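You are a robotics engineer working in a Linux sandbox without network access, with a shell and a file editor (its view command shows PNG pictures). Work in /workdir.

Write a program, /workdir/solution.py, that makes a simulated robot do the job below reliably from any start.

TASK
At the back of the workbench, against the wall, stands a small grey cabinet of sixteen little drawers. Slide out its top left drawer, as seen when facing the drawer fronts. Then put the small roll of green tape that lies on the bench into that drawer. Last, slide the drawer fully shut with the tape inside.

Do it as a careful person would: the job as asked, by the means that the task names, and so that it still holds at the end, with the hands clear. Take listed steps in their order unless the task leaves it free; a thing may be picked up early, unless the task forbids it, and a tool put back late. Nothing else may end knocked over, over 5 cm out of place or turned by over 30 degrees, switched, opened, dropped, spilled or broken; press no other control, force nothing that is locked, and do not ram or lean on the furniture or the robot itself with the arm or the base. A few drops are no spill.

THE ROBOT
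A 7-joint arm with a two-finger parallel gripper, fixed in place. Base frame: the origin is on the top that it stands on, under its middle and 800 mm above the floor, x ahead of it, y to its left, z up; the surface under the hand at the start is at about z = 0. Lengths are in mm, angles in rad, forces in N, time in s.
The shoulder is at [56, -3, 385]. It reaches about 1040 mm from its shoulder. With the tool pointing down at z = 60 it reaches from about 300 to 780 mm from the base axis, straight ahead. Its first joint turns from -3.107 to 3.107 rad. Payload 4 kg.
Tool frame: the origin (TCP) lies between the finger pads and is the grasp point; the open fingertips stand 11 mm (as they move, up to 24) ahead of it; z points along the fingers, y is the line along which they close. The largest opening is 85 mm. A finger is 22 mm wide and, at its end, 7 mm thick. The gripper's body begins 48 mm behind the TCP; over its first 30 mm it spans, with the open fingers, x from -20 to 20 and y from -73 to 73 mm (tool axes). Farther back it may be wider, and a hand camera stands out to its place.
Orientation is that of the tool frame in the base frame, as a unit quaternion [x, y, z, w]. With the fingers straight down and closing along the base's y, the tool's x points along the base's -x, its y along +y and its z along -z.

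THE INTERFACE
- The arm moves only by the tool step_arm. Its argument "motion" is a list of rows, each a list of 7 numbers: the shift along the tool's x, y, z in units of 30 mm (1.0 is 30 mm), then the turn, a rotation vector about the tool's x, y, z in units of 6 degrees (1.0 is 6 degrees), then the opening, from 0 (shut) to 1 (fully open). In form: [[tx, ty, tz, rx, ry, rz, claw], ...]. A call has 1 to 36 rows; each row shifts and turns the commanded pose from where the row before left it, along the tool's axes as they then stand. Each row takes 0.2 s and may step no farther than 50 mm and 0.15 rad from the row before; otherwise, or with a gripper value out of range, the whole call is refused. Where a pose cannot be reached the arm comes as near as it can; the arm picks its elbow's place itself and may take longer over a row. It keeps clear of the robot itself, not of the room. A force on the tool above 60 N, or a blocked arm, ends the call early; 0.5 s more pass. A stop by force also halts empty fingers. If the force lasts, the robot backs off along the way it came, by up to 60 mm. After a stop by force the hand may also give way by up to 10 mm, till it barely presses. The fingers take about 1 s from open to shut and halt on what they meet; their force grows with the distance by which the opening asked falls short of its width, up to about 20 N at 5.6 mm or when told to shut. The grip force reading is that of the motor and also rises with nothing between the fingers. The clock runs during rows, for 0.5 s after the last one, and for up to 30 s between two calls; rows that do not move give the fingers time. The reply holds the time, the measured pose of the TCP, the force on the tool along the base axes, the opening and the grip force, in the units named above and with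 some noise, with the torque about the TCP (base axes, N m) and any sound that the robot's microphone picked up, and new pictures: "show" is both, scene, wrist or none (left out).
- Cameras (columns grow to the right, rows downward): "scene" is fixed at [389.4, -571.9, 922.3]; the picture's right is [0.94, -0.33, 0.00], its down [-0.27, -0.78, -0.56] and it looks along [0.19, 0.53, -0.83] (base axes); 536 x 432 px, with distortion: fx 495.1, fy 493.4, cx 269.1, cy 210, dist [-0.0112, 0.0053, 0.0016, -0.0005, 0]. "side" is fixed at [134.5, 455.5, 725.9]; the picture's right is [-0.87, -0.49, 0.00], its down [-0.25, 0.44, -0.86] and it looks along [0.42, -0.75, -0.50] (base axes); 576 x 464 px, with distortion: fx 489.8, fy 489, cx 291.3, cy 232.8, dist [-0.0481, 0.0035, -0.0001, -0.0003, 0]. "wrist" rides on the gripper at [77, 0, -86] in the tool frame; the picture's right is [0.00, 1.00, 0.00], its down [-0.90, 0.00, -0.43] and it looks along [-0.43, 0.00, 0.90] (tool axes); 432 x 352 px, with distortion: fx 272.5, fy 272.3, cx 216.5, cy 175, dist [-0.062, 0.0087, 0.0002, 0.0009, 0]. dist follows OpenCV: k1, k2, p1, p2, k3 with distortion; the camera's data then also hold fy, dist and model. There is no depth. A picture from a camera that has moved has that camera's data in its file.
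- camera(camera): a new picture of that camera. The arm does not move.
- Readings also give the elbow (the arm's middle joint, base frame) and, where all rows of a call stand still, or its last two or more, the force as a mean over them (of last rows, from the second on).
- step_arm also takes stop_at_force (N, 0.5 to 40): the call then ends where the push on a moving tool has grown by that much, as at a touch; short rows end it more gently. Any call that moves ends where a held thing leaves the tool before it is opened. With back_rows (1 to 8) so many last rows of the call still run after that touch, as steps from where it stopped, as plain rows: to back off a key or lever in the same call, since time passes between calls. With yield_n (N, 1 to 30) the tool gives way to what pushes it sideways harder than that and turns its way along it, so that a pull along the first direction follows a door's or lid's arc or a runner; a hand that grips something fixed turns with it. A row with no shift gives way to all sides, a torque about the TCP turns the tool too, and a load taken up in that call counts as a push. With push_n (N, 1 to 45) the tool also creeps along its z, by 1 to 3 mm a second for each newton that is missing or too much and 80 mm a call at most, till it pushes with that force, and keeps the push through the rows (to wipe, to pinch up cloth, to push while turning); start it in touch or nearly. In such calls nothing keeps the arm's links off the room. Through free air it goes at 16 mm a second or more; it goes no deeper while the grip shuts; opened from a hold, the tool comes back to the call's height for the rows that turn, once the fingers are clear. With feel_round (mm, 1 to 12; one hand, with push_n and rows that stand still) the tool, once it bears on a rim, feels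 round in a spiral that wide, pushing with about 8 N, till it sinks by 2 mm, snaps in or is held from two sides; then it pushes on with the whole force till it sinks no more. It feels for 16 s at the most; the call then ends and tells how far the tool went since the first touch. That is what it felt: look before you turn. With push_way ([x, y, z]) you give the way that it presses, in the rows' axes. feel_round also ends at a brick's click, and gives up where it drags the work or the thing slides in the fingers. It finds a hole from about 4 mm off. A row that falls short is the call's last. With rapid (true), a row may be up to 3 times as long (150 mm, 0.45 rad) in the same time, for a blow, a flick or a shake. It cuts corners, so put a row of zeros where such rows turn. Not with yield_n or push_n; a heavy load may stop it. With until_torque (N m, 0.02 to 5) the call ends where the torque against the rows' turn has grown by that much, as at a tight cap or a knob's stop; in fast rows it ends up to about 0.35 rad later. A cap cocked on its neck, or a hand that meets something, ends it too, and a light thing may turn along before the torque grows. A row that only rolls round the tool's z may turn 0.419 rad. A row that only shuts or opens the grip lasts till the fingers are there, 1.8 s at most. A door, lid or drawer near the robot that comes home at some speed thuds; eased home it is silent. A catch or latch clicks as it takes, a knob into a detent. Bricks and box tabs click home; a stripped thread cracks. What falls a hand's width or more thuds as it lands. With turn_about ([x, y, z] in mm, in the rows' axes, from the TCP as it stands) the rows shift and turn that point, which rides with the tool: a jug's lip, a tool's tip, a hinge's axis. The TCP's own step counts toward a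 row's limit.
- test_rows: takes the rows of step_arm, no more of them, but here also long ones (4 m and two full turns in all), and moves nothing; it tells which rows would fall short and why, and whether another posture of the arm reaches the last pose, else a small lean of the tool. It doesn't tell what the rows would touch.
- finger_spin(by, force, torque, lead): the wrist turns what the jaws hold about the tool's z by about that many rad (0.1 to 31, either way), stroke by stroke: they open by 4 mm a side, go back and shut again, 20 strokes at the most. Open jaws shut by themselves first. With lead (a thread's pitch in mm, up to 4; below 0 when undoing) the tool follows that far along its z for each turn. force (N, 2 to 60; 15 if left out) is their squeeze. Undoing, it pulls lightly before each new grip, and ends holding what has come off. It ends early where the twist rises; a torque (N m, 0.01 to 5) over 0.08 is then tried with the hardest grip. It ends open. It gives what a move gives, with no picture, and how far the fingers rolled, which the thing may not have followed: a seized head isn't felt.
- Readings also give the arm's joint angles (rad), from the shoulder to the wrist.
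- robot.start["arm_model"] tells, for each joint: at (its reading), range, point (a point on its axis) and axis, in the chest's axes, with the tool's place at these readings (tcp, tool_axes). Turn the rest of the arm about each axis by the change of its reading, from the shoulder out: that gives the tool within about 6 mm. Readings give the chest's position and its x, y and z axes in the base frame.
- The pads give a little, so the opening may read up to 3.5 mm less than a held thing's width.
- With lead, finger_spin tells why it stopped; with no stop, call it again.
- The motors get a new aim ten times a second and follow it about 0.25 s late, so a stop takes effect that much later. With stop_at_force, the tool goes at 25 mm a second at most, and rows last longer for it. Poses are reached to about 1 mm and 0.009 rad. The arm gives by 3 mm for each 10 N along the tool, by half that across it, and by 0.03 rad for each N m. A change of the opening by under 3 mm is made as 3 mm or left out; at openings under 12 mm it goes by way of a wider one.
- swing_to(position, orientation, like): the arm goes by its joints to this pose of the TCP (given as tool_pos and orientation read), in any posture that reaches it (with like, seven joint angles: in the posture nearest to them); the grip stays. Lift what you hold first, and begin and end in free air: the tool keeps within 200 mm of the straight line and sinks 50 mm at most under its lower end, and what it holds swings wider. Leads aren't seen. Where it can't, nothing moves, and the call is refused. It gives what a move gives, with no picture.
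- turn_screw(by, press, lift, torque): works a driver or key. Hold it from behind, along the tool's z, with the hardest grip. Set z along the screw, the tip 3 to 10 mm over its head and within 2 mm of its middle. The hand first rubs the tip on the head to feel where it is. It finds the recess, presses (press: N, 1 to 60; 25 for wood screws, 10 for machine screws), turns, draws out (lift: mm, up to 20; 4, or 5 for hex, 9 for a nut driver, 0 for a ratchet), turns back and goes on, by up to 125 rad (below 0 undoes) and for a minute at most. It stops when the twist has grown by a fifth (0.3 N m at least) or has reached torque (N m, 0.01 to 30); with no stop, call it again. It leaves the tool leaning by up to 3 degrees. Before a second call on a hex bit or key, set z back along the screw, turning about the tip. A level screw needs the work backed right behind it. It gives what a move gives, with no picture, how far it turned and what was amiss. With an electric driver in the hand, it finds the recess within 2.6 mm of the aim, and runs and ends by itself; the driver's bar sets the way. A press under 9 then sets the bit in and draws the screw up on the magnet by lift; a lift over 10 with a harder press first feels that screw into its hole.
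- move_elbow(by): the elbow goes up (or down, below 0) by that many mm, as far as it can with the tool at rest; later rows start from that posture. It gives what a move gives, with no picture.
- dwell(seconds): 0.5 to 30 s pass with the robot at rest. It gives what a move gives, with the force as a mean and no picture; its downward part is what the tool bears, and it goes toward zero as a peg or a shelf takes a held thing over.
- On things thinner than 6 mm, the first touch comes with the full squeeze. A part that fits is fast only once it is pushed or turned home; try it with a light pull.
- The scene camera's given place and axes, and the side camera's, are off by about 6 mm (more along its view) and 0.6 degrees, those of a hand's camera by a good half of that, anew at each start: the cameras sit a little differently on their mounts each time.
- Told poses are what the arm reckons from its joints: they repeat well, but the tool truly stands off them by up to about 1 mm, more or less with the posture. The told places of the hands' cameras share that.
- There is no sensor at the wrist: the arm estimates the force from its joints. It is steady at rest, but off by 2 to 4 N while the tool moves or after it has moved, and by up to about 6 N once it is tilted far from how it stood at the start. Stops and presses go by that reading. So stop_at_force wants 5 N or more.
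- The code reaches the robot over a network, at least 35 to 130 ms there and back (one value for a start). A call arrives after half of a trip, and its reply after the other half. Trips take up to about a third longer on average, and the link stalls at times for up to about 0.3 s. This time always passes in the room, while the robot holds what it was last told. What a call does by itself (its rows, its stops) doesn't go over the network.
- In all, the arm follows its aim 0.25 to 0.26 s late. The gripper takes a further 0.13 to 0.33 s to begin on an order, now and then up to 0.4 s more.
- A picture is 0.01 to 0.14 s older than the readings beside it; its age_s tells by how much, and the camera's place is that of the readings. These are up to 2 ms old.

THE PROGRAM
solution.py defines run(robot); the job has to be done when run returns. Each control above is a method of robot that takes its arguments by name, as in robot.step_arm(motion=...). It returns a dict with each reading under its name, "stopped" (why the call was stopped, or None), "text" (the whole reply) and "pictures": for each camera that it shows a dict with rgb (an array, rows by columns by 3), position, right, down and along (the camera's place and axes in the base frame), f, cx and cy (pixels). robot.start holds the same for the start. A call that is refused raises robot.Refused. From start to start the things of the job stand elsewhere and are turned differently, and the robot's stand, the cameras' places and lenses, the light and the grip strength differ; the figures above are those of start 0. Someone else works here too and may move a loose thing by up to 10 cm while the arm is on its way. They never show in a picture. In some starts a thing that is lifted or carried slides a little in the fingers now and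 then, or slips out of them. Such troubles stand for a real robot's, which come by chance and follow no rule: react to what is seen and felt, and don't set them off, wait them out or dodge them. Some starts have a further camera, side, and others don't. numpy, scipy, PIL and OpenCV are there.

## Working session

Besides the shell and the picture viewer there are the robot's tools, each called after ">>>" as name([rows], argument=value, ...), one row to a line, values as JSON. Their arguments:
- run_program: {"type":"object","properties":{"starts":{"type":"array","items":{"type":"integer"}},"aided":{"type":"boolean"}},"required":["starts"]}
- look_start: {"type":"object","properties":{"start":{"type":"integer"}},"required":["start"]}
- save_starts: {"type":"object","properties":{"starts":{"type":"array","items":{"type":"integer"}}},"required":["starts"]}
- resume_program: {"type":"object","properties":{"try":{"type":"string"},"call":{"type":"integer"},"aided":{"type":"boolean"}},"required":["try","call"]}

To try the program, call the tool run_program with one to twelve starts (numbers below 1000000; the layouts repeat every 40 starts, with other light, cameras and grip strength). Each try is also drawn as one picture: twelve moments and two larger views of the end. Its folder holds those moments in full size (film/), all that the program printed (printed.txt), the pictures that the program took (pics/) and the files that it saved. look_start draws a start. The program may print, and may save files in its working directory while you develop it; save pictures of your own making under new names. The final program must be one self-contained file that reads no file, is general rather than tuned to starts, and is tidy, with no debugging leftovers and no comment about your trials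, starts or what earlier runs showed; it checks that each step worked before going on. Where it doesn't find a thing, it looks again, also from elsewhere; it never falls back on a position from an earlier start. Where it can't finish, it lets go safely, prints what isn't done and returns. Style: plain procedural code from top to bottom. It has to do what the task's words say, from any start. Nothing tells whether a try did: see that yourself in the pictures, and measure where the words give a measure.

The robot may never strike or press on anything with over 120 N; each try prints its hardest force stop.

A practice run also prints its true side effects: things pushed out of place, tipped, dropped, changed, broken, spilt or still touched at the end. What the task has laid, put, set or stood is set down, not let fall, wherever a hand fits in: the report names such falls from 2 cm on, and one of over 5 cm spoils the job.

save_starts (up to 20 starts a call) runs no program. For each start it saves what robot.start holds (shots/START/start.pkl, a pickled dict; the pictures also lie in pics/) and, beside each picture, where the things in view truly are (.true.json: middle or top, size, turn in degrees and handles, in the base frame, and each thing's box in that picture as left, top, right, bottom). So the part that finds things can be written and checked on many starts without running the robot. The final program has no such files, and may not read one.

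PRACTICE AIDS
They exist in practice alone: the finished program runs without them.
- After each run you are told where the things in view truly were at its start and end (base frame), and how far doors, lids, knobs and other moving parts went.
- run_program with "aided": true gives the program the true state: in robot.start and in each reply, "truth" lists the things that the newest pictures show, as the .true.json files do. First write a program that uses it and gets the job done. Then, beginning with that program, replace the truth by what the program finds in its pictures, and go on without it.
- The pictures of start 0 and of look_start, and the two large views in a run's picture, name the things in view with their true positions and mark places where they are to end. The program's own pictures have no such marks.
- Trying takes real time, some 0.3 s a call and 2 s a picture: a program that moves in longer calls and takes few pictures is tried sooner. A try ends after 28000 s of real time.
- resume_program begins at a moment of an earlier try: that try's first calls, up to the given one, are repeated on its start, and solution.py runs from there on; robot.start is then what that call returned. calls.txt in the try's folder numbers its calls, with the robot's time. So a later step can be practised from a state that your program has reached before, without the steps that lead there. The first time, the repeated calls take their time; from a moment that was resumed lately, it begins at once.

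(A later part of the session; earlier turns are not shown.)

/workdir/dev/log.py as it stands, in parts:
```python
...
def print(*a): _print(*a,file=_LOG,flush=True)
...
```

>>> run_program(starts=[132,133,134,135,136,137,138,139])

```text
start 132: the program ran to its end; ended at 106 s after 48 calls; force stops 0; side effects: none; picture: runs/029_start132/film.png
truly, at the start (base frame, mm): top left small parts cabinet drawer middle [770.0, -43.0, 248.0], slid to 0.0 (shut 0.0, open 125.0); insulating tape middle [192.0, -315.0, 10.0], turned -85.0 degrees; top left small parts cabinet drawer inside top [771.0, -42.0, 231.0], turned -45.0 degrees
truly, at the end (base frame, mm): top left small parts cabinet drawer middle [770.0, -43.0, 248.0], slid to -0.0 (shut 0.0, open 125.0); insulating tape middle [781.0, -30.0, 240.0], turned -156.0 degrees; paint brush middle [587.0, -205.0, 8.0], turned 47.0 degrees; wire brush middle [544.0, -134.0, 20.0], turned 42.0 degrees; tin of touch-up primer middle [650.0, -283.0, 14.0], turned 45.0 degrees; second left small parts cabinet drawer middle [770.0, -43.0, 175.0], slid to 0.0 (shut 0.0, open 125.0); top second small parts cabinet drawer middle [838.0, -112.0, 248.0], slid to 0.0 (shut 0.0, open 125.0); second second small parts cabinet drawer middle [838.0, -112.0, 175.0], slid to 0.0 (shut 0.0, open 125.0); 13 mm spanner middle [445.0, -120.0, 4.0], turned 49.0 degrees; third left small parts cabinet drawer middle [770.0, -43.0, 102.0], slid to 0.0 (shut 0.0, open 125.0); third second small parts cabinet drawer middle [838.0, -112.0, 102.0], slid to 0.0 (shut 0.0, open 125.0); top third small parts cabinet drawer middle [907.0, -180.0, 248.0], slid to 0.0 (shut 0.0, open 125.0); second third small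 parts cabinet drawer middle [907.0, -180.0, 175.0], slid to 0.0 (shut 0.0, open 125.0); cotton rag middle [748.0, -392.0, 1.0], its own corners [[757.0, -551.0, 1.0], [902.0, -415.0, 1.0], [739.0, -242.0, 1.0], [595.0, -376.0, 2.0]], 100% lying open; bottom left small parts cabinet drawer middle [770.0, -43.0, 29.0], slid to 0.0 (shut 0.0, open 125.0); scuffed angle middle [384.0, -33.0, 25.0], turned 48.0 degrees
truly, parts that move: top left small parts cabinet drawer slides from 0 (shut) to 125 (open) mm: 0 at the start, 0 to 124.8 on the way, -0 at the end; top second small parts cabinet drawer slides from 0 (shut) to 125 (open) mm: 0 at the start, 0 to 0 on the way, 0 at the end; second left small parts cabinet drawer slides from 0 (shut) to 125 (open) mm: 0 at the start, 0 to 0 on the way, 0 at the end; second second small parts cabinet drawer slides from 0 (shut) to 125 (open) mm: 0 at the start, 0 to 0 on the way, 0 at the end; top third small parts cabinet drawer slides from 0 (shut) to 125 (open) mm: 0 at the start, 0 to 0 on the way, 0 at the end; third left small parts cabinet drawer slides from 0 (shut) to 125 (open) mm: 0 at the start, 0 to 0 on the way, 0 at the end; second third small parts cabinet drawer slides from 0 (shut) to 125 (open) mm: 0 at the start, 0 to 0 on the way, 0 at the end; third second small parts cabinet drawer slides from 0 (shut) to 125 (open) mm: 0 at the start, 0 to 0 on the way, 0 at the end
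Done: the tape lies in the top left drawer, and the drawer is shut.

start 133: the program ran to its end; ended at 108 s after 50 calls; force stops 0; side effects: none; picture: runs/029_start133/film.png
truly, at the start (base frame, mm): top left small parts cabinet drawer middle [770.0, -43.0, 248.0], slid to 0.0 (shut 0.0, open 125.0); insulating tape middle [238.0, -292.0, 10.0], turned -11.0 degrees; top left small parts cabinet drawer inside top [771.0, -42.0, 231.0], turned -45.0 degrees
truly, at the end (base frame, mm): top left small parts cabinet drawer middle [770.0, -43.0, 248.0], slid to -0.0 (shut 0.0, open 125.0); insulating tape middle [774.0, -36.0, 240.0], turned -90.0 degrees; top left small parts cabinet drawer inside top [771.0, -42.0, 231.0], turned -45.0 degrees; paint brush middle [587.0, -205.0, 8.0], turned 47.0 degrees; wire brush middle [544.0, -134.0, 20.0], turned 42.0 degrees; tin of touch-up primer middle [650.0, -283.0, 14.0], turned 45.0 degrees; second left small parts cabinet drawer middle [770.0, -43.0, 175.0], slid to 0.0 (shut 0.0, open 125.0); top second small parts cabinet drawer middle [838.0, -112.0, 248.0], slid to 0.0 (shut 0.0, open 125.0); second second small parts cabinet drawer middle [838.0, -112.0, 175.0], slid to 0.0 (shut 0.0, open 125.0); 13 mm spanner middle [445.0, -120.0, 4.0], turned 49.0 degrees; third left small parts cabinet drawer middle [770.0, -43.0, 102.0], slid to 0.0 (shut 0.0, open 125.0); third second small parts cabinet drawer middle [838.0, -112.0, 102.0], slid to 0.0 (shut 0.0, open 125.0); top third small parts cabinet drawer middle [907.0, -180.0, 248.0], slid to 0.0 (shut 0.0, open 125.0); second third small parts cabinet drawer middle [907.0, -180.0, 175.0], slid to 0.0 (shut 0.0, open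 125.0); cotton rag middle [748.0, -392.0, 1.0], its own corners [[757.0, -551.0, 1.0], [902.0, -415.0, 1.0], [739.0, -242.0, 1.0], [595.0, -376.0, 2.0]], 100% lying open; bottom left small parts cabinet drawer middle [770.0, -43.0, 29.0], slid to 0.0 (shut 0.0, open 125.0)
truly, parts that move: top left small parts cabinet drawer slides from 0 (shut) to 125 (open) mm: 0 at the start, 0 to 124.8 on the way, -0 at the end; top second small parts cabinet drawer slides from 0 (shut) to 125 (open) mm: 0 at the start, 0 to 0 on the way, 0 at the end; second left small parts cabinet drawer slides from 0 (shut) to 125 (open) mm: 0 at the start, 0 to 0 on the way, 0 at the end; second second small parts cabinet drawer slides from 0 (shut) to 125 (open) mm: 0 at the start, 0 to 0 on the way, 0 at the end; top third small parts cabinet drawer slides from 0 (shut) to 125 (open) mm: 0 at the start, 0 to 0 on the way, 0 at the end; third left small parts cabinet drawer slides from 0 (shut) to 125 (open) mm: 0 at the start, 0 to 0 on the way, 0 at the end; second third small parts cabinet drawer slides from 0 (shut) to 125 (open) mm: 0 at the start, 0 to 0 on the way, 0 at the end; third second small parts cabinet drawer slides from 0 (shut) to 125 (open) mm: 0 at the start, 0 to 0 on the way, 0 at the end
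Done: the tape lies in the top left drawer, and the drawer is shut.

start 134: the program ran to its end; ended at 118 s after 54 calls; force stops 0; side effects: none; picture: runs/029_start134/film.png
truly, at the start (base frame, mm): top left small parts cabinet drawer middle [514.0, -525.0, 248.0], slid to 0.0 (shut 0.0, open 125.0); insulating tape middle [64.0, -261.0, 10.0], turned 121.0 degrees; top left small parts cabinet drawer inside top [515.0, -525.0, 231.0], turned -90.0 degrees; M8 nut middle [414.0, -115.0, 59.0], turned 5.0 degrees; M8 nut middle [510.0, -107.0, 59.0], turned 5.0 degrees; M8 nut middle [396.0, -165.0, 59.0], turned -4.0 degrees; M8 nut middle [540.0, -175.0, 59.0], turned -4.0 degrees; M8 nut middle [319.0, -77.0, 57.0], turned 4.0 degrees
truly, at the end (base frame, mm): top left small parts cabinet drawer middle [514.0, -525.0, 248.0], slid to -0.0 (shut 0.0, open 125.0); insulating tape middle [529.0, -524.0, 240.0], turned 31.0 degrees; top left small parts cabinet drawer inside top [515.0, -525.0, 231.0], turned -90.0 degrees; paint brush middle [270.0, -510.0, 8.0], turned 2.0 degrees; wire brush middle [290.0, -430.0, 20.0], turned -3.0 degrees; tin of touch-up primer middle [260.0, -610.0, 14.0], turned 0.0 degrees; second left small parts cabinet drawer middle [514.0, -525.0, 175.0], slid to 0.0 (shut 0.0, open 125.0); top second small parts cabinet drawer middle [514.0, -622.0, 248.0], slid to 0.0 (shut 0.0, open 125.0); second second small parts cabinet drawer middle [514.0, -622.0, 175.0], slid to 0.0 (shut 0.0, open 125.0); 13 mm spanner middle [230.0, -350.0, 4.0], turned 4.0 degrees; third left small parts cabinet drawer middle [514.0, -525.0, 102.0], slid to 0.0 (shut 0.0, open 125.0); third second small parts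 cabinet drawer middle [514.0, -622.0, 102.0], slid to 0.0 (shut 0.0, open 125.0); top third small parts cabinet drawer middle [514.0, -719.0, 248.0], slid to 0.0 (shut 0.0, open 125.0); second third small parts cabinet drawer middle [514.0, -719.0, 175.0], slid to 0.0 (shut 0.0, open 125.0); cotton rag middle [252.0, -756.0, 1.0], its own corners [[146.0, -875.0, 1.0], [345.0, -881.0, 1.0], [352.0, -643.0, 1.0], [155.0, -637.0, 2.0]], 100% lying open; bottom left small parts cabinet drawer middle [514.0, -525.0, 29.0], slid to 0.0 (shut 0.0, open 125.0)
truly, parts that move: top left small parts cabinet drawer slides from 0 (shut) to 125 (open) mm: 0 at the start, 0 to 124.8 on the way, -0 at the end; top second small parts cabinet drawer slides from 0 (shut) to 125 (open) mm: 0 at the start, 0 to 0 on the way, 0 at the end; second left small parts cabinet drawer slides from 0 (shut) to 125 (open) mm: 0 at the start, 0 to 0 on the way, 0 at the end; second second small parts cabinet drawer slides from 0 (shut) to 125 (open) mm: 0 at the start, 0 to 0 on the way, 0 at the end; top third small parts cabinet drawer slides from 0 (shut) to 125 (open) mm: 0 at the start, 0 to 0 on the way, 0 at the end; third left small parts cabinet drawer slides from 0 (shut) to 125 (open) mm: 0 at the start, 0 to 0 on the way, 0 at the end; second third small parts cabinet drawer slides from 0 (shut) to 125 (open) mm: 0 at the start, 0 to 0 on the way, 0 at the end; third second small parts cabinet drawer slides from 0 (shut) to 125 (open) mm: 0 at the start, 0 to 0 on the way, 0 at the end
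Done: the tape lies in the top left drawer, and the drawer is shut.

start 135: the program ran to its end; ended at 117 s after 50 calls; force stops 0; side effects: none; picture: runs/029_start135/film.png
truly, at the start (base frame, mm): top left small parts cabinet drawer middle [514.0, -724.0, 248.0], slid to 0.0 (shut 0.0, open 125.0); insulating tape middle [-7.0, -429.0, 10.0], turned -6.0 degrees; top left small parts cabinet drawer inside top [516.0, -724.0, 231.0], turned -90.0 degrees; M8 nut middle [176.0, -287.0, 57.0], turned 4.0 degrees; M8 nut middle [319.0, -277.0, 57.0], turned 4.0 degrees; M8 nut middle [396.0, -365.0, 59.0], turned -4.0 degrees; scuffed angle middle [249.0, -445.0, 25.0], turned 3.0 degrees; short strap of the bolted bracket middle [241.0, -281.0, 26.0], turned 4.0 degrees; M8 nut middle [414.0, -315.0, 59.0], turned 5.0 degrees; bolted bracket middle [249.0, -276.0, 32.0], turned 4.0 degrees; M8 nut middle [192.0, -257.0, 26.0], turned 4.0 degrees; long strap of the bolted bracket middle [247.0, -273.0, 32.0], turned 4.0 degrees; M8 nut middle [287.0, -250.0, 26.0], turned 4.0 degrees; 13 mm spanner middle [230.0, -550.0, 4.0], turned 4.0 degrees; wire brush middle [290.0, -630.0, 20.0], turned -3.0 degrees; bare short strap middle [462.0, -430.0, 32.0], turned 3.0 degrees
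truly, at the end (base frame, mm): top left small parts cabinet drawer middle [514.0, -724.0, 248.0], slid to -0.0 (shut 0.0, open 125.0); insulating tape middle [529.0, -725.0, 240.0], turned -96.0 degrees; top left small parts cabinet drawer inside top [516.0, -724.0, 231.0], turned -90.0 degrees; paint brush middle [270.0, -710.0, 8.0], turned 2.0 degrees; wire brush middle [290.0, -630.0, 20.0], turned -3.0 degrees; tin of touch-up primer middle [260.0, -810.0, 14.0], turned 0.0 degrees; second left small parts cabinet drawer middle [514.0, -724.0, 175.0], slid to 0.0 (shut 0.0, open 125.0); top second small parts cabinet drawer middle [514.0, -821.0, 248.0], slid to 0.0 (shut 0.0, open 125.0); second second small parts cabinet drawer middle [514.0, -821.0, 175.0], slid to 0.0 (shut 0.0, open 125.0); 13 mm spanner middle [230.0, -550.0, 4.0], turned 4.0 degrees; third left small parts cabinet drawer middle [514.0, -724.0, 102.0], slid to 0.0 (shut 0.0, open 125.0); third second small parts cabinet drawer middle [514.0, -821.0, 102.0], slid to 0.0 (shut 0.0, open 125.0); top third small parts cabinet drawer middle [514.0, -918.0, 248.0], slid to 0.0 (shut 0.0, open 125.0); second third small parts cabinet drawer middle [514.0, -918.0, 175.0], slid to 0.0 (shut 0.0, open 125.0); cotton rag middle [252.0, -956.0, 1.0], its own corners [[146.0, -1075.0, 1.0], [345.0, -1081.0, 1.0], [352.0, -843.0, 1.0], [155.0, -837.0, 2.0]], 100% lying open; bottom left small parts cabinet drawer middle [514.0, -724.0, 29.0], slid to 0.0 (shut 0.0, open 125.0)
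truly, parts that move: top left small parts cabinet drawer slides from 0 (shut) to 125 (open) mm: 0 at the start, 0 to 124.8 on the way, -0 at the end; top second small parts cabinet drawer slides from 0 (shut) to 125 (open) mm: 0 at the start, 0 to 0 on the way, 0 at the end; second left small parts cabinet drawer slides from 0 (shut) to 125 (open) mm: 0 at the start, 0 to 0 on the way, 0 at the end; second second small parts cabinet drawer slides from 0 (shut) to 125 (open) mm: 0 at the start, 0 to 0 on the way, 0 at the end; top third small parts cabinet drawer slides from 0 (shut) to 125 (open) mm: 0 at the start, 0 to 0 on the way, 0 at the end; second third small parts cabinet drawer slides from 0 (shut) to 125 (open) mm: 0 at the start, 0 to 0 on the way, 0 at the end; third left small parts cabinet drawer slides from 0 (shut) to 125 (open) mm: 0 at the start, 0 to 0 on the way, 0 at the end; third second small parts cabinet drawer slides from 0 (shut) to 125 (open) mm: 0 at the start, 0 to 0 on the way, 0 at the end
Done: the tape lies in the top left drawer, and the drawer is shut.

start 136: the program ran to its end; ended at 116 s after 54 calls; force stops 0; side effects: none; picture: runs/029_start136/film.png
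truly, at the start (base frame, mm): top left small parts cabinet drawer middle [734.0, -8.0, 248.0], slid to 0.0 (shut 0.0, open 125.0); insulating tape middle [344.0, -250.0, 10.0], turned -55.0 degrees; second left small parts cabinet drawer middle [734.0, -8.0, 175.0], slid to 0.0 (shut 0.0, open 125.0); top second small parts cabinet drawer middle [803.0, -76.0, 248.0], slid to 0.0 (shut 0.0, open 125.0); wire brush middle [509.0, -99.0, 20.0], turned 42.0 degrees; 13 mm spanner middle [410.0, -85.0, 4.0], turned 49.0 degrees; second second small parts cabinet drawer middle [803.0, -76.0, 175.0], slid to 0.0 (shut 0.0, open 125.0); scuffed angle middle [349.0, 3.0, 25.0], turned 48.0 degrees; third left small parts cabinet drawer middle [734.0, -8.0, 102.0], slid to 0.0 (shut 0.0, open 125.0); paint brush middle [552.0, -170.0, 8.0], turned 47.0 degrees
truly, at the end (base frame, mm): top left small parts cabinet drawer middle [734.0, -8.0, 248.0], slid to -0.0 (shut 0.0, open 125.0); insulating tape middle [743.0, 3.0, 240.0], turned -149.0 degrees; top left small parts cabinet drawer inside top [735.0, -7.0, 231.0], turned -45.0 degrees; paint brush middle [552.0, -170.0, 8.0], turned 47.0 degrees; wire brush middle [509.0, -99.0, 20.0], turned 42.0 degrees; tin of touch-up primer middle [615.0, -248.0, 14.0], turned 45.0 degrees; second left small parts cabinet drawer middle [734.0, -8.0, 175.0], slid to 0.0 (shut 0.0, open 125.0); top second small parts cabinet drawer middle [803.0, -76.0, 248.0], slid to 0.0 (shut 0.0, open 125.0); second second small parts cabinet drawer middle [803.0, -76.0, 175.0], slid to 0.0 (shut 0.0, open 125.0); 13 mm spanner middle [410.0, -85.0, 4.0], turned 49.0 degrees; third left small parts cabinet drawer middle [734.0, -8.0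, 102.0], slid to 0.0 (shut 0.0, open 125.0); third second small parts cabinet drawer middle [803.0, -76.0, 102.0], slid to 0.0 (shut 0.0, open 125.0); top third small parts cabinet drawer middle [871.0, -145.0, 248.0], slid to 0.0 (shut 0.0, open 125.0); second third small parts cabinet drawer middle [871.0, -145.0, 175.0], slid to 0.0 (shut 0.0, open 125.0); cotton rag middle [713.0, -357.0, 1.0], its own corners [[722.0, -516.0, 1.0], [867.0, -379.0, 1.0], [703.0, -207.0, 1.0], [560.0, -341.0, 2.0]], 100% lying open; bottom left small parts cabinet drawer middle [734.0, -8.0, 29.0], slid to 0.0 (shut 0.0, open 125.0)
truly, parts that move: top left small parts cabinet drawer slides from 0 (shut) to 125 (open) mm: 0 at the start, 0 to 124.8 on the way, -0 at the end; second left small parts cabinet drawer slides from 0 (shut) to 125 (open) mm: 0 at the start, 0 to 0 on the way, 0 at the end; top second small parts cabinet drawer slides from 0 (shut) to 125 (open) mm: 0 at the start, 0 to 0 on the way, 0 at the end; second second small parts cabinet drawer slides from 0 (shut) to 125 (open) mm: 0 at the start, 0 to 0 on the way, 0 at the end; third left small parts cabinet drawer slides from 0 (shut) to 125 (open) mm: 0 at the start, 0 to 0 on the way, 0 at the end; top third small parts cabinet drawer slides from 0 (shut) to 125 (open) mm: 0 at the start, 0 to 0 on the way, 0 at the end; second third small parts cabinet drawer slides from 0 (shut) to 125 (open) mm: 0 at the start, 0 to 0 on the way, 0 at the end; third second small parts cabinet drawer slides from 0 (shut) to 125 (open) mm: 0 at the start, 0 to 0 on the way, 0 at the end
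Done: the tape lies in the top left drawer, and the drawer is shut.

start 137: the program ran to its end; ended at 111 s after 50 calls; force stops 0; side effects: none; picture: runs/029_start137/film.png
truly, at the start (base frame, mm): top left small parts cabinet drawer middle [514.0, -574.0, 248.0], slid to 0.0 (shut 0.0, open 125.0); insulating tape middle [-2.0, -373.0, 10.0], turned 58.0 degrees; top left small parts cabinet drawer inside top [515.0, -574.0, 231.0], turned -90.0 degrees
truly, at the end (base frame, mm): top left small parts cabinet drawer middle [514.0, -574.0, 248.0], slid to -0.0 (shut 0.0, open 125.0); insulating tape middle [497.0, -572.0, 240.0], turned -20.0 degrees; top left small parts cabinet drawer inside top [515.0, -574.0, 231.0], turned -90.0 degrees; paint brush middle [270.0, -560.0, 8.0], turned 2.0 degrees; wire brush middle [290.0, -480.0, 20.0], turned -3.0 degrees; tin of touch-up primer middle [260.0, -660.0, 14.0], turned 0.0 degrees; second left small parts cabinet drawer middle [514.0, -574.0, 175.0], slid to 0.0 (shut 0.0, open 125.0); top second small parts cabinet drawer middle [514.0, -671.0, 248.0], slid to 0.0 (shut 0.0, open 125.0); second second small parts cabinet drawer middle [514.0, -671.0, 175.0], slid to 0.0 (shut 0.0, open 125.0); 13 mm spanner middle [230.0, -400.0, 4.0], turned 4.0 degrees; third left small parts cabinet drawer middle [514.0, -574.0, 102.0], slid to 0.0 (shut 0.0, open 125.0); third second small parts cabinet drawer middle [514.0, -671.0, 102.0], slid to 0.0 (shut 0.0, open 125.0); top third small parts cabinet drawer middle [514.0, -768.0, 248.0], slid to 0.0 (shut 0.0, open 125.0); second third small parts cabinet drawer middle [514.0, -768.0, 175.0], slid to 0.0 (shut 0.0, open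 125.0); cotton rag middle [252.0, -806.0, 1.0], its own corners [[146.0, -925.0, 1.0], [345.0, -931.0, 1.0], [352.0, -693.0, 1.0], [155.0, -687.0, 2.0]], 100% lying open; bottom left small parts cabinet drawer middle [514.0, -574.0, 29.0], slid to 0.0 (shut 0.0, open 125.0)
truly, parts that move: top left small parts cabinet drawer slides from 0 (shut) to 125 (open) mm: 0 at the start, 0 to 124.8 on the way, -0 at the end; top second small parts cabinet drawer slides from 0 (shut) to 125 (open) mm: 0 at the start, 0 to 0 on the way, 0 at the end; second left small parts cabinet drawer slides from 0 (shut) to 125 (open) mm: 0 at the start, 0 to 0 on the way, 0 at the end; second second small parts cabinet drawer slides from 0 (shut) to 125 (open) mm: 0 at the start, 0 to 0 on the way, 0 at the end; top third small parts cabinet drawer slides from 0 (shut) to 125 (open) mm: 0 at the start, 0 to 0 on the way, 0 at the end; third left small parts cabinet drawer slides from 0 (shut) to 125 (open) mm: 0 at the start, 0 to 0 on the way, 0 at the end; second third small parts cabinet drawer slides from 0 (shut) to 125 (open) mm: 0 at the start, 0 to 0 on the way, 0 at the end; third second small parts cabinet drawer slides from 0 (shut) to 125 (open) mm: 0 at the start, 0 to 0 on the way, 0 at the end
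Done: the tape lies in the top left drawer, and the drawer is shut.

start 138: the program ran to its end; ended at 120 s after 51 calls; force stops 0; side effects: none; picture: runs/029_start138/film.png
truly, at the start (base frame, mm): top left small parts cabinet drawer middle [78.0, 805.0, 248.0], slid to 0.0 (shut 0.0, open 125.0); insulating tape middle [190.0, 310.0, 10.0], turned -96.0 degrees; scuffed angle middle [68.0, 420.0, 25.0], turned 138.0 degrees; 13 mm spanner middle [155.0, 481.0, 4.0], turned 139.0 degrees; M8 nut middle [-93.0, 467.0, 59.0], turned 131.0 degrees; M8 nut middle [8.0, 257.0, 57.0], turned 139.0 degrees; wire brush middle [170.0, 580.0, 20.0], turned 132.0 degrees; M8 nut middle [-100.0, 351.0, 57.0], turned 139.0 degrees; short strap of the bolted bracket middle [-43.0, 298.0, 26.0], turned 139.0 degrees; second left small parts cabinet drawer middle [78.0, 805.0, 175.0], slid to 0.0 (shut 0.0, open 125.0); M8 nut middle [-141.0, 445.0, 59.0], turned 140.0 degrees; bolted bracket middle [-52.0, 300.0, 32.0], turned 139.0 degrees; paint brush middle [240.0, 622.0, 8.0], turned 137.0 degrees; long strap of the bolted bracket middle [-53.0, 296.0, 32.0], turned 139.0 degrees; M8 nut middle [-25.0, 246.0, 26.0], turned 139.0 degrees; bare short strap middle [-93.0, 560.0, 32.0], turned 138.0 degrees
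truly, at the end (base frame, mm): top left small parts cabinet drawer middle [78.0, 805.0, 248.0], slid to -0.0 (shut 0.0, open 125.0); insulating tape middle [68.0, 813.0, 240.0], turned 150.0 degrees; paint brush middle [240.0, 622.0, 8.0], turned 137.0 degrees; wire brush middle [170.0, 580.0, 20.0], turned 132.0 degrees; tin of touch-up primer middle [318.0, 686.0, 14.0], turned 135.0 degrees; second left small parts cabinet drawer middle [78.0, 805.0, 175.0], slid to 0.0 (shut 0.0, open 125.0); top second small parts cabinet drawer middle [147.0, 874.0, 248.0], slid to 0.0 (shut 0.0, open 125.0); second second small parts cabinet drawer middle [147.0, 874.0, 175.0], slid to 0.0 (shut 0.0, open 125.0); 13 mm spanner middle [155.0, 481.0, 4.0], turned 139.0 degrees; third left small parts cabinet drawer middle [78.0, 805.0, 102.0], slid to 0.0 (shut 0.0, open 125.0); third second small parts cabinet drawer middle [147.0, 874.0, 102.0], slid to 0.0 (shut 0.0, open 125.0); top third small parts cabinet drawer middle [215.0, 942.0, 248.0], slid to 0.0 (shut 0.0, open 125.0); second third small parts cabinet drawer middle [215.0, 942.0, 175.0], slid to 0.0 (shut 0.0, open 125.0); cotton rag middle [427.0, 783.0, 1.0], its own corners [[586.0, 793.0, 1.0], [450.0, 938.0, 1.0], [277.0, 774.0, 1.0], [411.0, 631.0, 2.0]], 100% lying open; bottom left small parts cabinet drawer middle [78.0, 805.0, 29.0], slid to 0.0 (shut 0.0, open 125.0); scuffed angle middle [68.0, 420.0, 25.0], turned 138.0 degrees
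truly, parts that move: top left small parts cabinet drawer slides from 0 (shut) to 125 (open) mm: 0 at the start, 0 to 124.7 on the way, -0 at the end; second left small parts cabinet drawer slides from 0 (shut) to 125 (open) mm: 0 at the start, 0 to 0 on the way, 0 at the end; top second small parts cabinet drawer slides from 0 (shut) to 125 (open) mm: 0 at the start, 0 to 0 on the way, 0 at the end; second second small parts cabinet drawer slides from 0 (shut) to 125 (open) mm: 0 at the start, 0 to 0 on the way, 0 at the end; top third small parts cabinet drawer slides from 0 (shut) to 125 (open) mm: 0 at the start, 0 to 0 on the way, 0 at the end; second third small parts cabinet drawer slides from 0 (shut) to 125 (open) mm: 0 at the start, 0 to 0 on the way, 0 at the end; third left small parts cabinet drawer slides from 0 (shut) to 125 (open) mm: 0 at the start, 0 to 0 on the way, 0 at the end; third second small parts cabinet drawer slides from 0 (shut) to 125 (open) mm: 0 at the start, 0 to 0 on the way, 0 at the end
Done: the tape lies in the top left drawer, and the drawer is shut.

start 139: the program ran to its end; ended at 116 s after 50 calls; force stops 0; side effects: none; picture: runs/029_start139/film.png
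truly, at the start (base frame, mm): top left small parts cabinet drawer middle [78.0, 805.0, 248.0], slid to 0.0 (shut 0.0, open 125.0); insulating tape middle [265.0, 230.0, 10.0], turned -133.0 degrees; top left small parts cabinet drawer inside top [77.0, 806.0, 231.0], turned 45.0 degrees; M8 nut middle [-93.0, 467.0, 59.0], turned 131.0 degrees; M8 nut middle [-141.0, 445.0, 59.0], turned 140.0 degrees; M8 nut middle [-100.0, 351.0, 57.0], turned 139.0 degrees; M8 nut middle [8.0, 257.0, 57.0], turned 139.0 degrees; M8 nut middle [-214.0, 507.0, 59.0], turned 140.0 degrees; short strap of the bolted bracket middle [-43.0, 298.0, 26.0], turned 139.0 degrees; M8 nut middle [-187.0, 576.0, 59.0], turned 131.0 degrees; M8 nut middle [-97.0, 309.0, 26.0], turned 139.0 degrees; scuffed angle middle [68.0, 420.0, 25.0], turned 138.0 degrees; bolted bracket middle [-52.0, 300.0, 32.0], turned 139.0 degrees; bare short strap middle [-93.0, 560.0, 32.0], turned 138.0 degrees; long strap of the bolted bracket middle [-53.0, 296.0, 32.0], turned 139.0 degrees; two-nut long strap middle [-140.0, 522.0, 32.0], turned 131.0 degrees
truly, at the end (base frame, mm): top left small parts cabinet drawer middle [78.0, 805.0, 248.0], slid to -0.0 (shut 0.0, open 125.0); insulating tape middle [69.0, 813.0, 240.0], turned 131.0 degrees; top left small parts cabinet drawer inside top [77.0, 806.0, 231.0], turned 45.0 degrees; paint brush middle [240.0, 622.0, 8.0], turned 137.0 degrees; wire brush middle [170.0, 580.0, 20.0], turned 132.0 degrees; tin of touch-up primer middle [318.0, 686.0, 14.0], turned 135.0 degrees; second left small parts cabinet drawer middle [78.0, 805.0, 175.0], slid to 0.0 (shut 0.0, open 125.0); top second small parts cabinet drawer middle [147.0, 874.0, 248.0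], slid to 0.0 (shut 0.0, open 125.0); second second small parts cabinet drawer middle [147.0, 874.0, 175.0], slid to 0.0 (shut 0.0, open 125.0); 13 mm spanner middle [155.0, 481.0, 4.0], turned 139.0 degrees; third left small parts cabinet drawer middle [78.0, 805.0, 102.0], slid to 0.0 (shut 0.0, open 125.0); third second small parts cabinet drawer middle [147.0, 874.0, 102.0], slid to 0.0 (shut 0.0, open 125.0); top third small parts cabinet drawer middle [215.0, 942.0, 248.0], slid to 0.0 (shut 0.0, open 125.0); second third small parts cabinet drawer middle [215.0, 942.0, 175.0], slid to 0.0 (shut 0.0, open 125.0); cotton rag middle [427.0, 783.0, 1.0], its own corners [[586.0, 793.0, 1.0], [450.0, 938.0, 1.0], [277.0, 774.0, 1.0], [411.0, 631.0, 2.0]], 100% lying open; bottom left small parts cabinet drawer middle [78.0, 805.0, 29.0], slid to 0.0 (shut 0.0, open 125.0)
truly, parts that move: top left small parts cabinet drawer slides from 0 (shut) to 125 (open) mm: 0 at the start, 0 to 124.8 on the way, -0 at the end; top second small parts cabinet drawer slides from 0 (shut) to 125 (open) mm: 0 at the start, 0 to 0 on the way, 0 at the end; second left small parts cabinet drawer slides from 0 (shut) to 125 (open) mm: 0 at the start, 0 to 0 on the way, 0 at the end; second second small parts cabinet drawer slides from 0 (shut) to 125 (open) mm: 0 at the start, 0 to 0 on the way, 0 at the end; top third small parts cabinet drawer slides from 0 (shut) to 125 (open) mm: 0 at the start, 0 to 0 on the way, 0 at the end; second third small parts cabinet drawer slides from 0 (shut) to 125 (open) mm: 0 at the start, 0 to 0 on the way, 0 at the end; third left small parts cabinet drawer slides from 0 (shut) to 125 (open) mm: 0 at the start, 0 to 0 on the way, 0 at the end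; third second small parts cabinet drawer slides from 0 (shut) to 125 (open) mm: 0 at the start, 0 to 0 on the way, 0 at the end
Done: the tape lies in the top left drawer, and the drawer is shut.
```

```bash
cd /workdir && cmp solution.py dev/clean3.py && cmp solution.py runs/029_start139/solution.py; grep -n -i -E "DEV|dbg|open\(|truth|pickle" solution.py; python - <<'E'
import glob
for d in sorted(glob.glob('runs/02[89]_*')):
    s=''.join({'step_arm':'s','camera':'C','swing_to':'w'}.get(l.split()[-1],'') for l in open(d+'/calls.txt') if l.strip())
    print(d[9:].ljust(9),s)
E
```

```text
start123  swwCwCwCsssssssssssCwCsCsssssCwsCssssssCswwwssss
start124  swwwCwCwCsssssssssssCwwwCsCsssssCwsCssssssCswwwssss
start125  swCwCwCsssssssssssCwCsCsssssCwsCssssssCswwwssss
start126  swwCwCwCwCsssssssssssCwwwwwCsCsssssCwwwwsCssssssCswssss
start127  swwCwCwCsssssssssssCwwwCsCsCsCsssssCwsCssssssCswwwssss
start128  swwwCwCwCsssssssssssCwwwCsCsssssCwsCssssssCswwwssss
start129  swCwCwCsssssssssssCwwwCsCsssssCwsCsssssssCswwwssss
start130  swCwCwCsssssssssssCCCwwwCsCsssssCwsCssssssCswwwssss
start131  swwCwCwCsssssssssssCwwwCsCsssssCwsCwCsCssssssCwCsCssssssCwCwCsssssssCwCsCssssssCwCsCsssssCwsCwCsCsssssCwsCssssssCswwwssss
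start132  swwCwCwCsssssssssssCwCsCsssssCwsCssssssCswwwssss
start133  swCwCwCsssssssssssCwwwCsCsssssCwsCsssssssCswwwssss
start134  swwwCwCwCwCsssssssssssCwwwCsCsssssCwsCsssssssCswwwssss
start135  swwCwCwCsssssssssssCwwwCsCsssssCwsCssssssCswwwssss
start136  swwwCwCwCsssssssssssCCCwwwCsCsssssCwsCsssssssCswwwssss
start137  swwCwCwCsssssssssssCwwwCsCsssssCwsCssssssCswwwssss
start138  swwCwCwCsssssssssssCwwwCsCsssssCwsCsssssssCswwwssss
start139  swwCwCwCsssssssssssCwwwCsCsssssCwsCssssssCswwwssss
```

View /workdir/runs/028_start131/film.png

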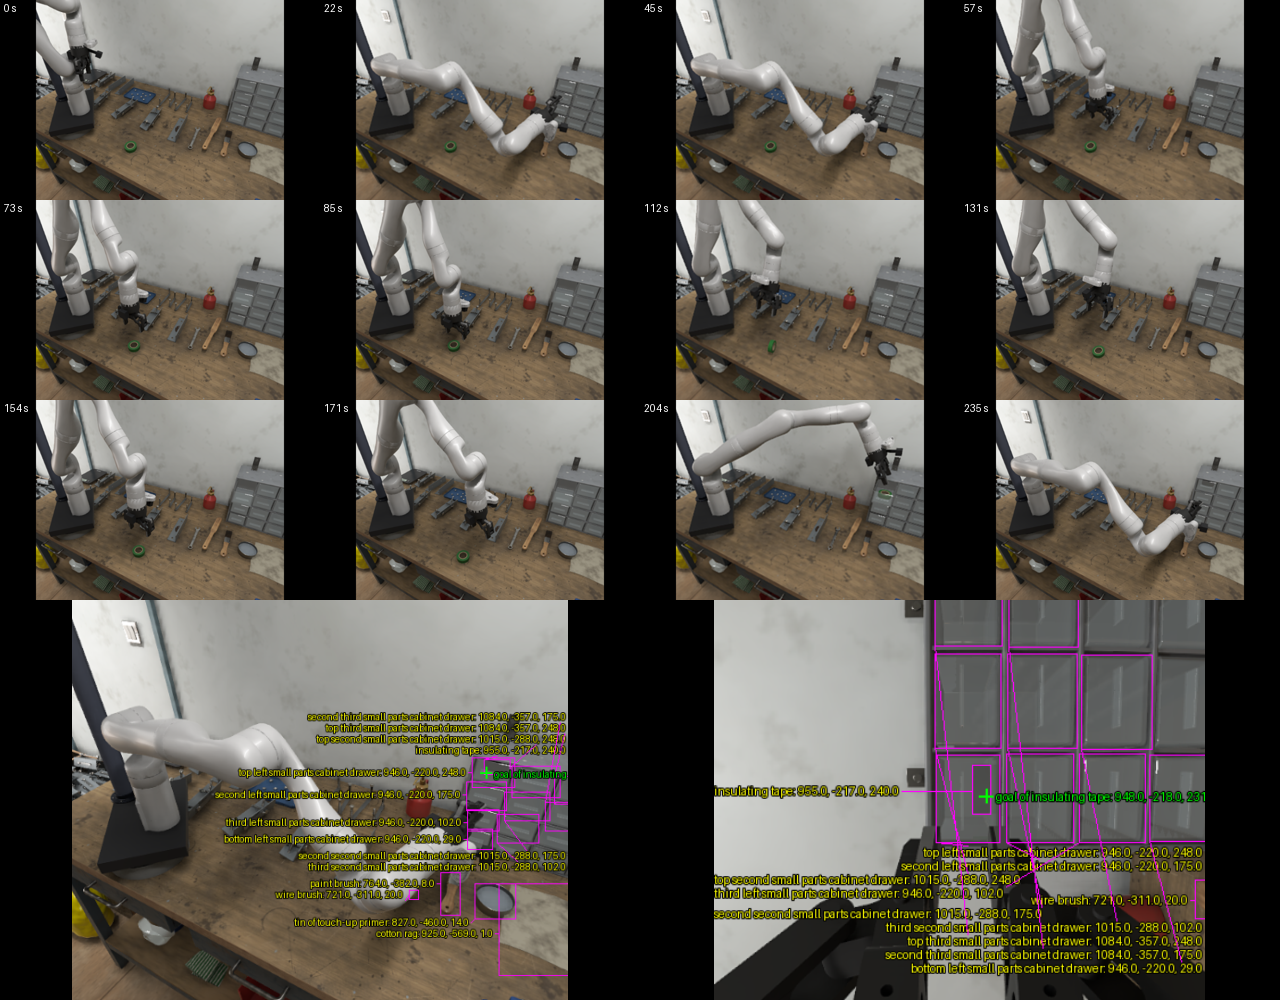

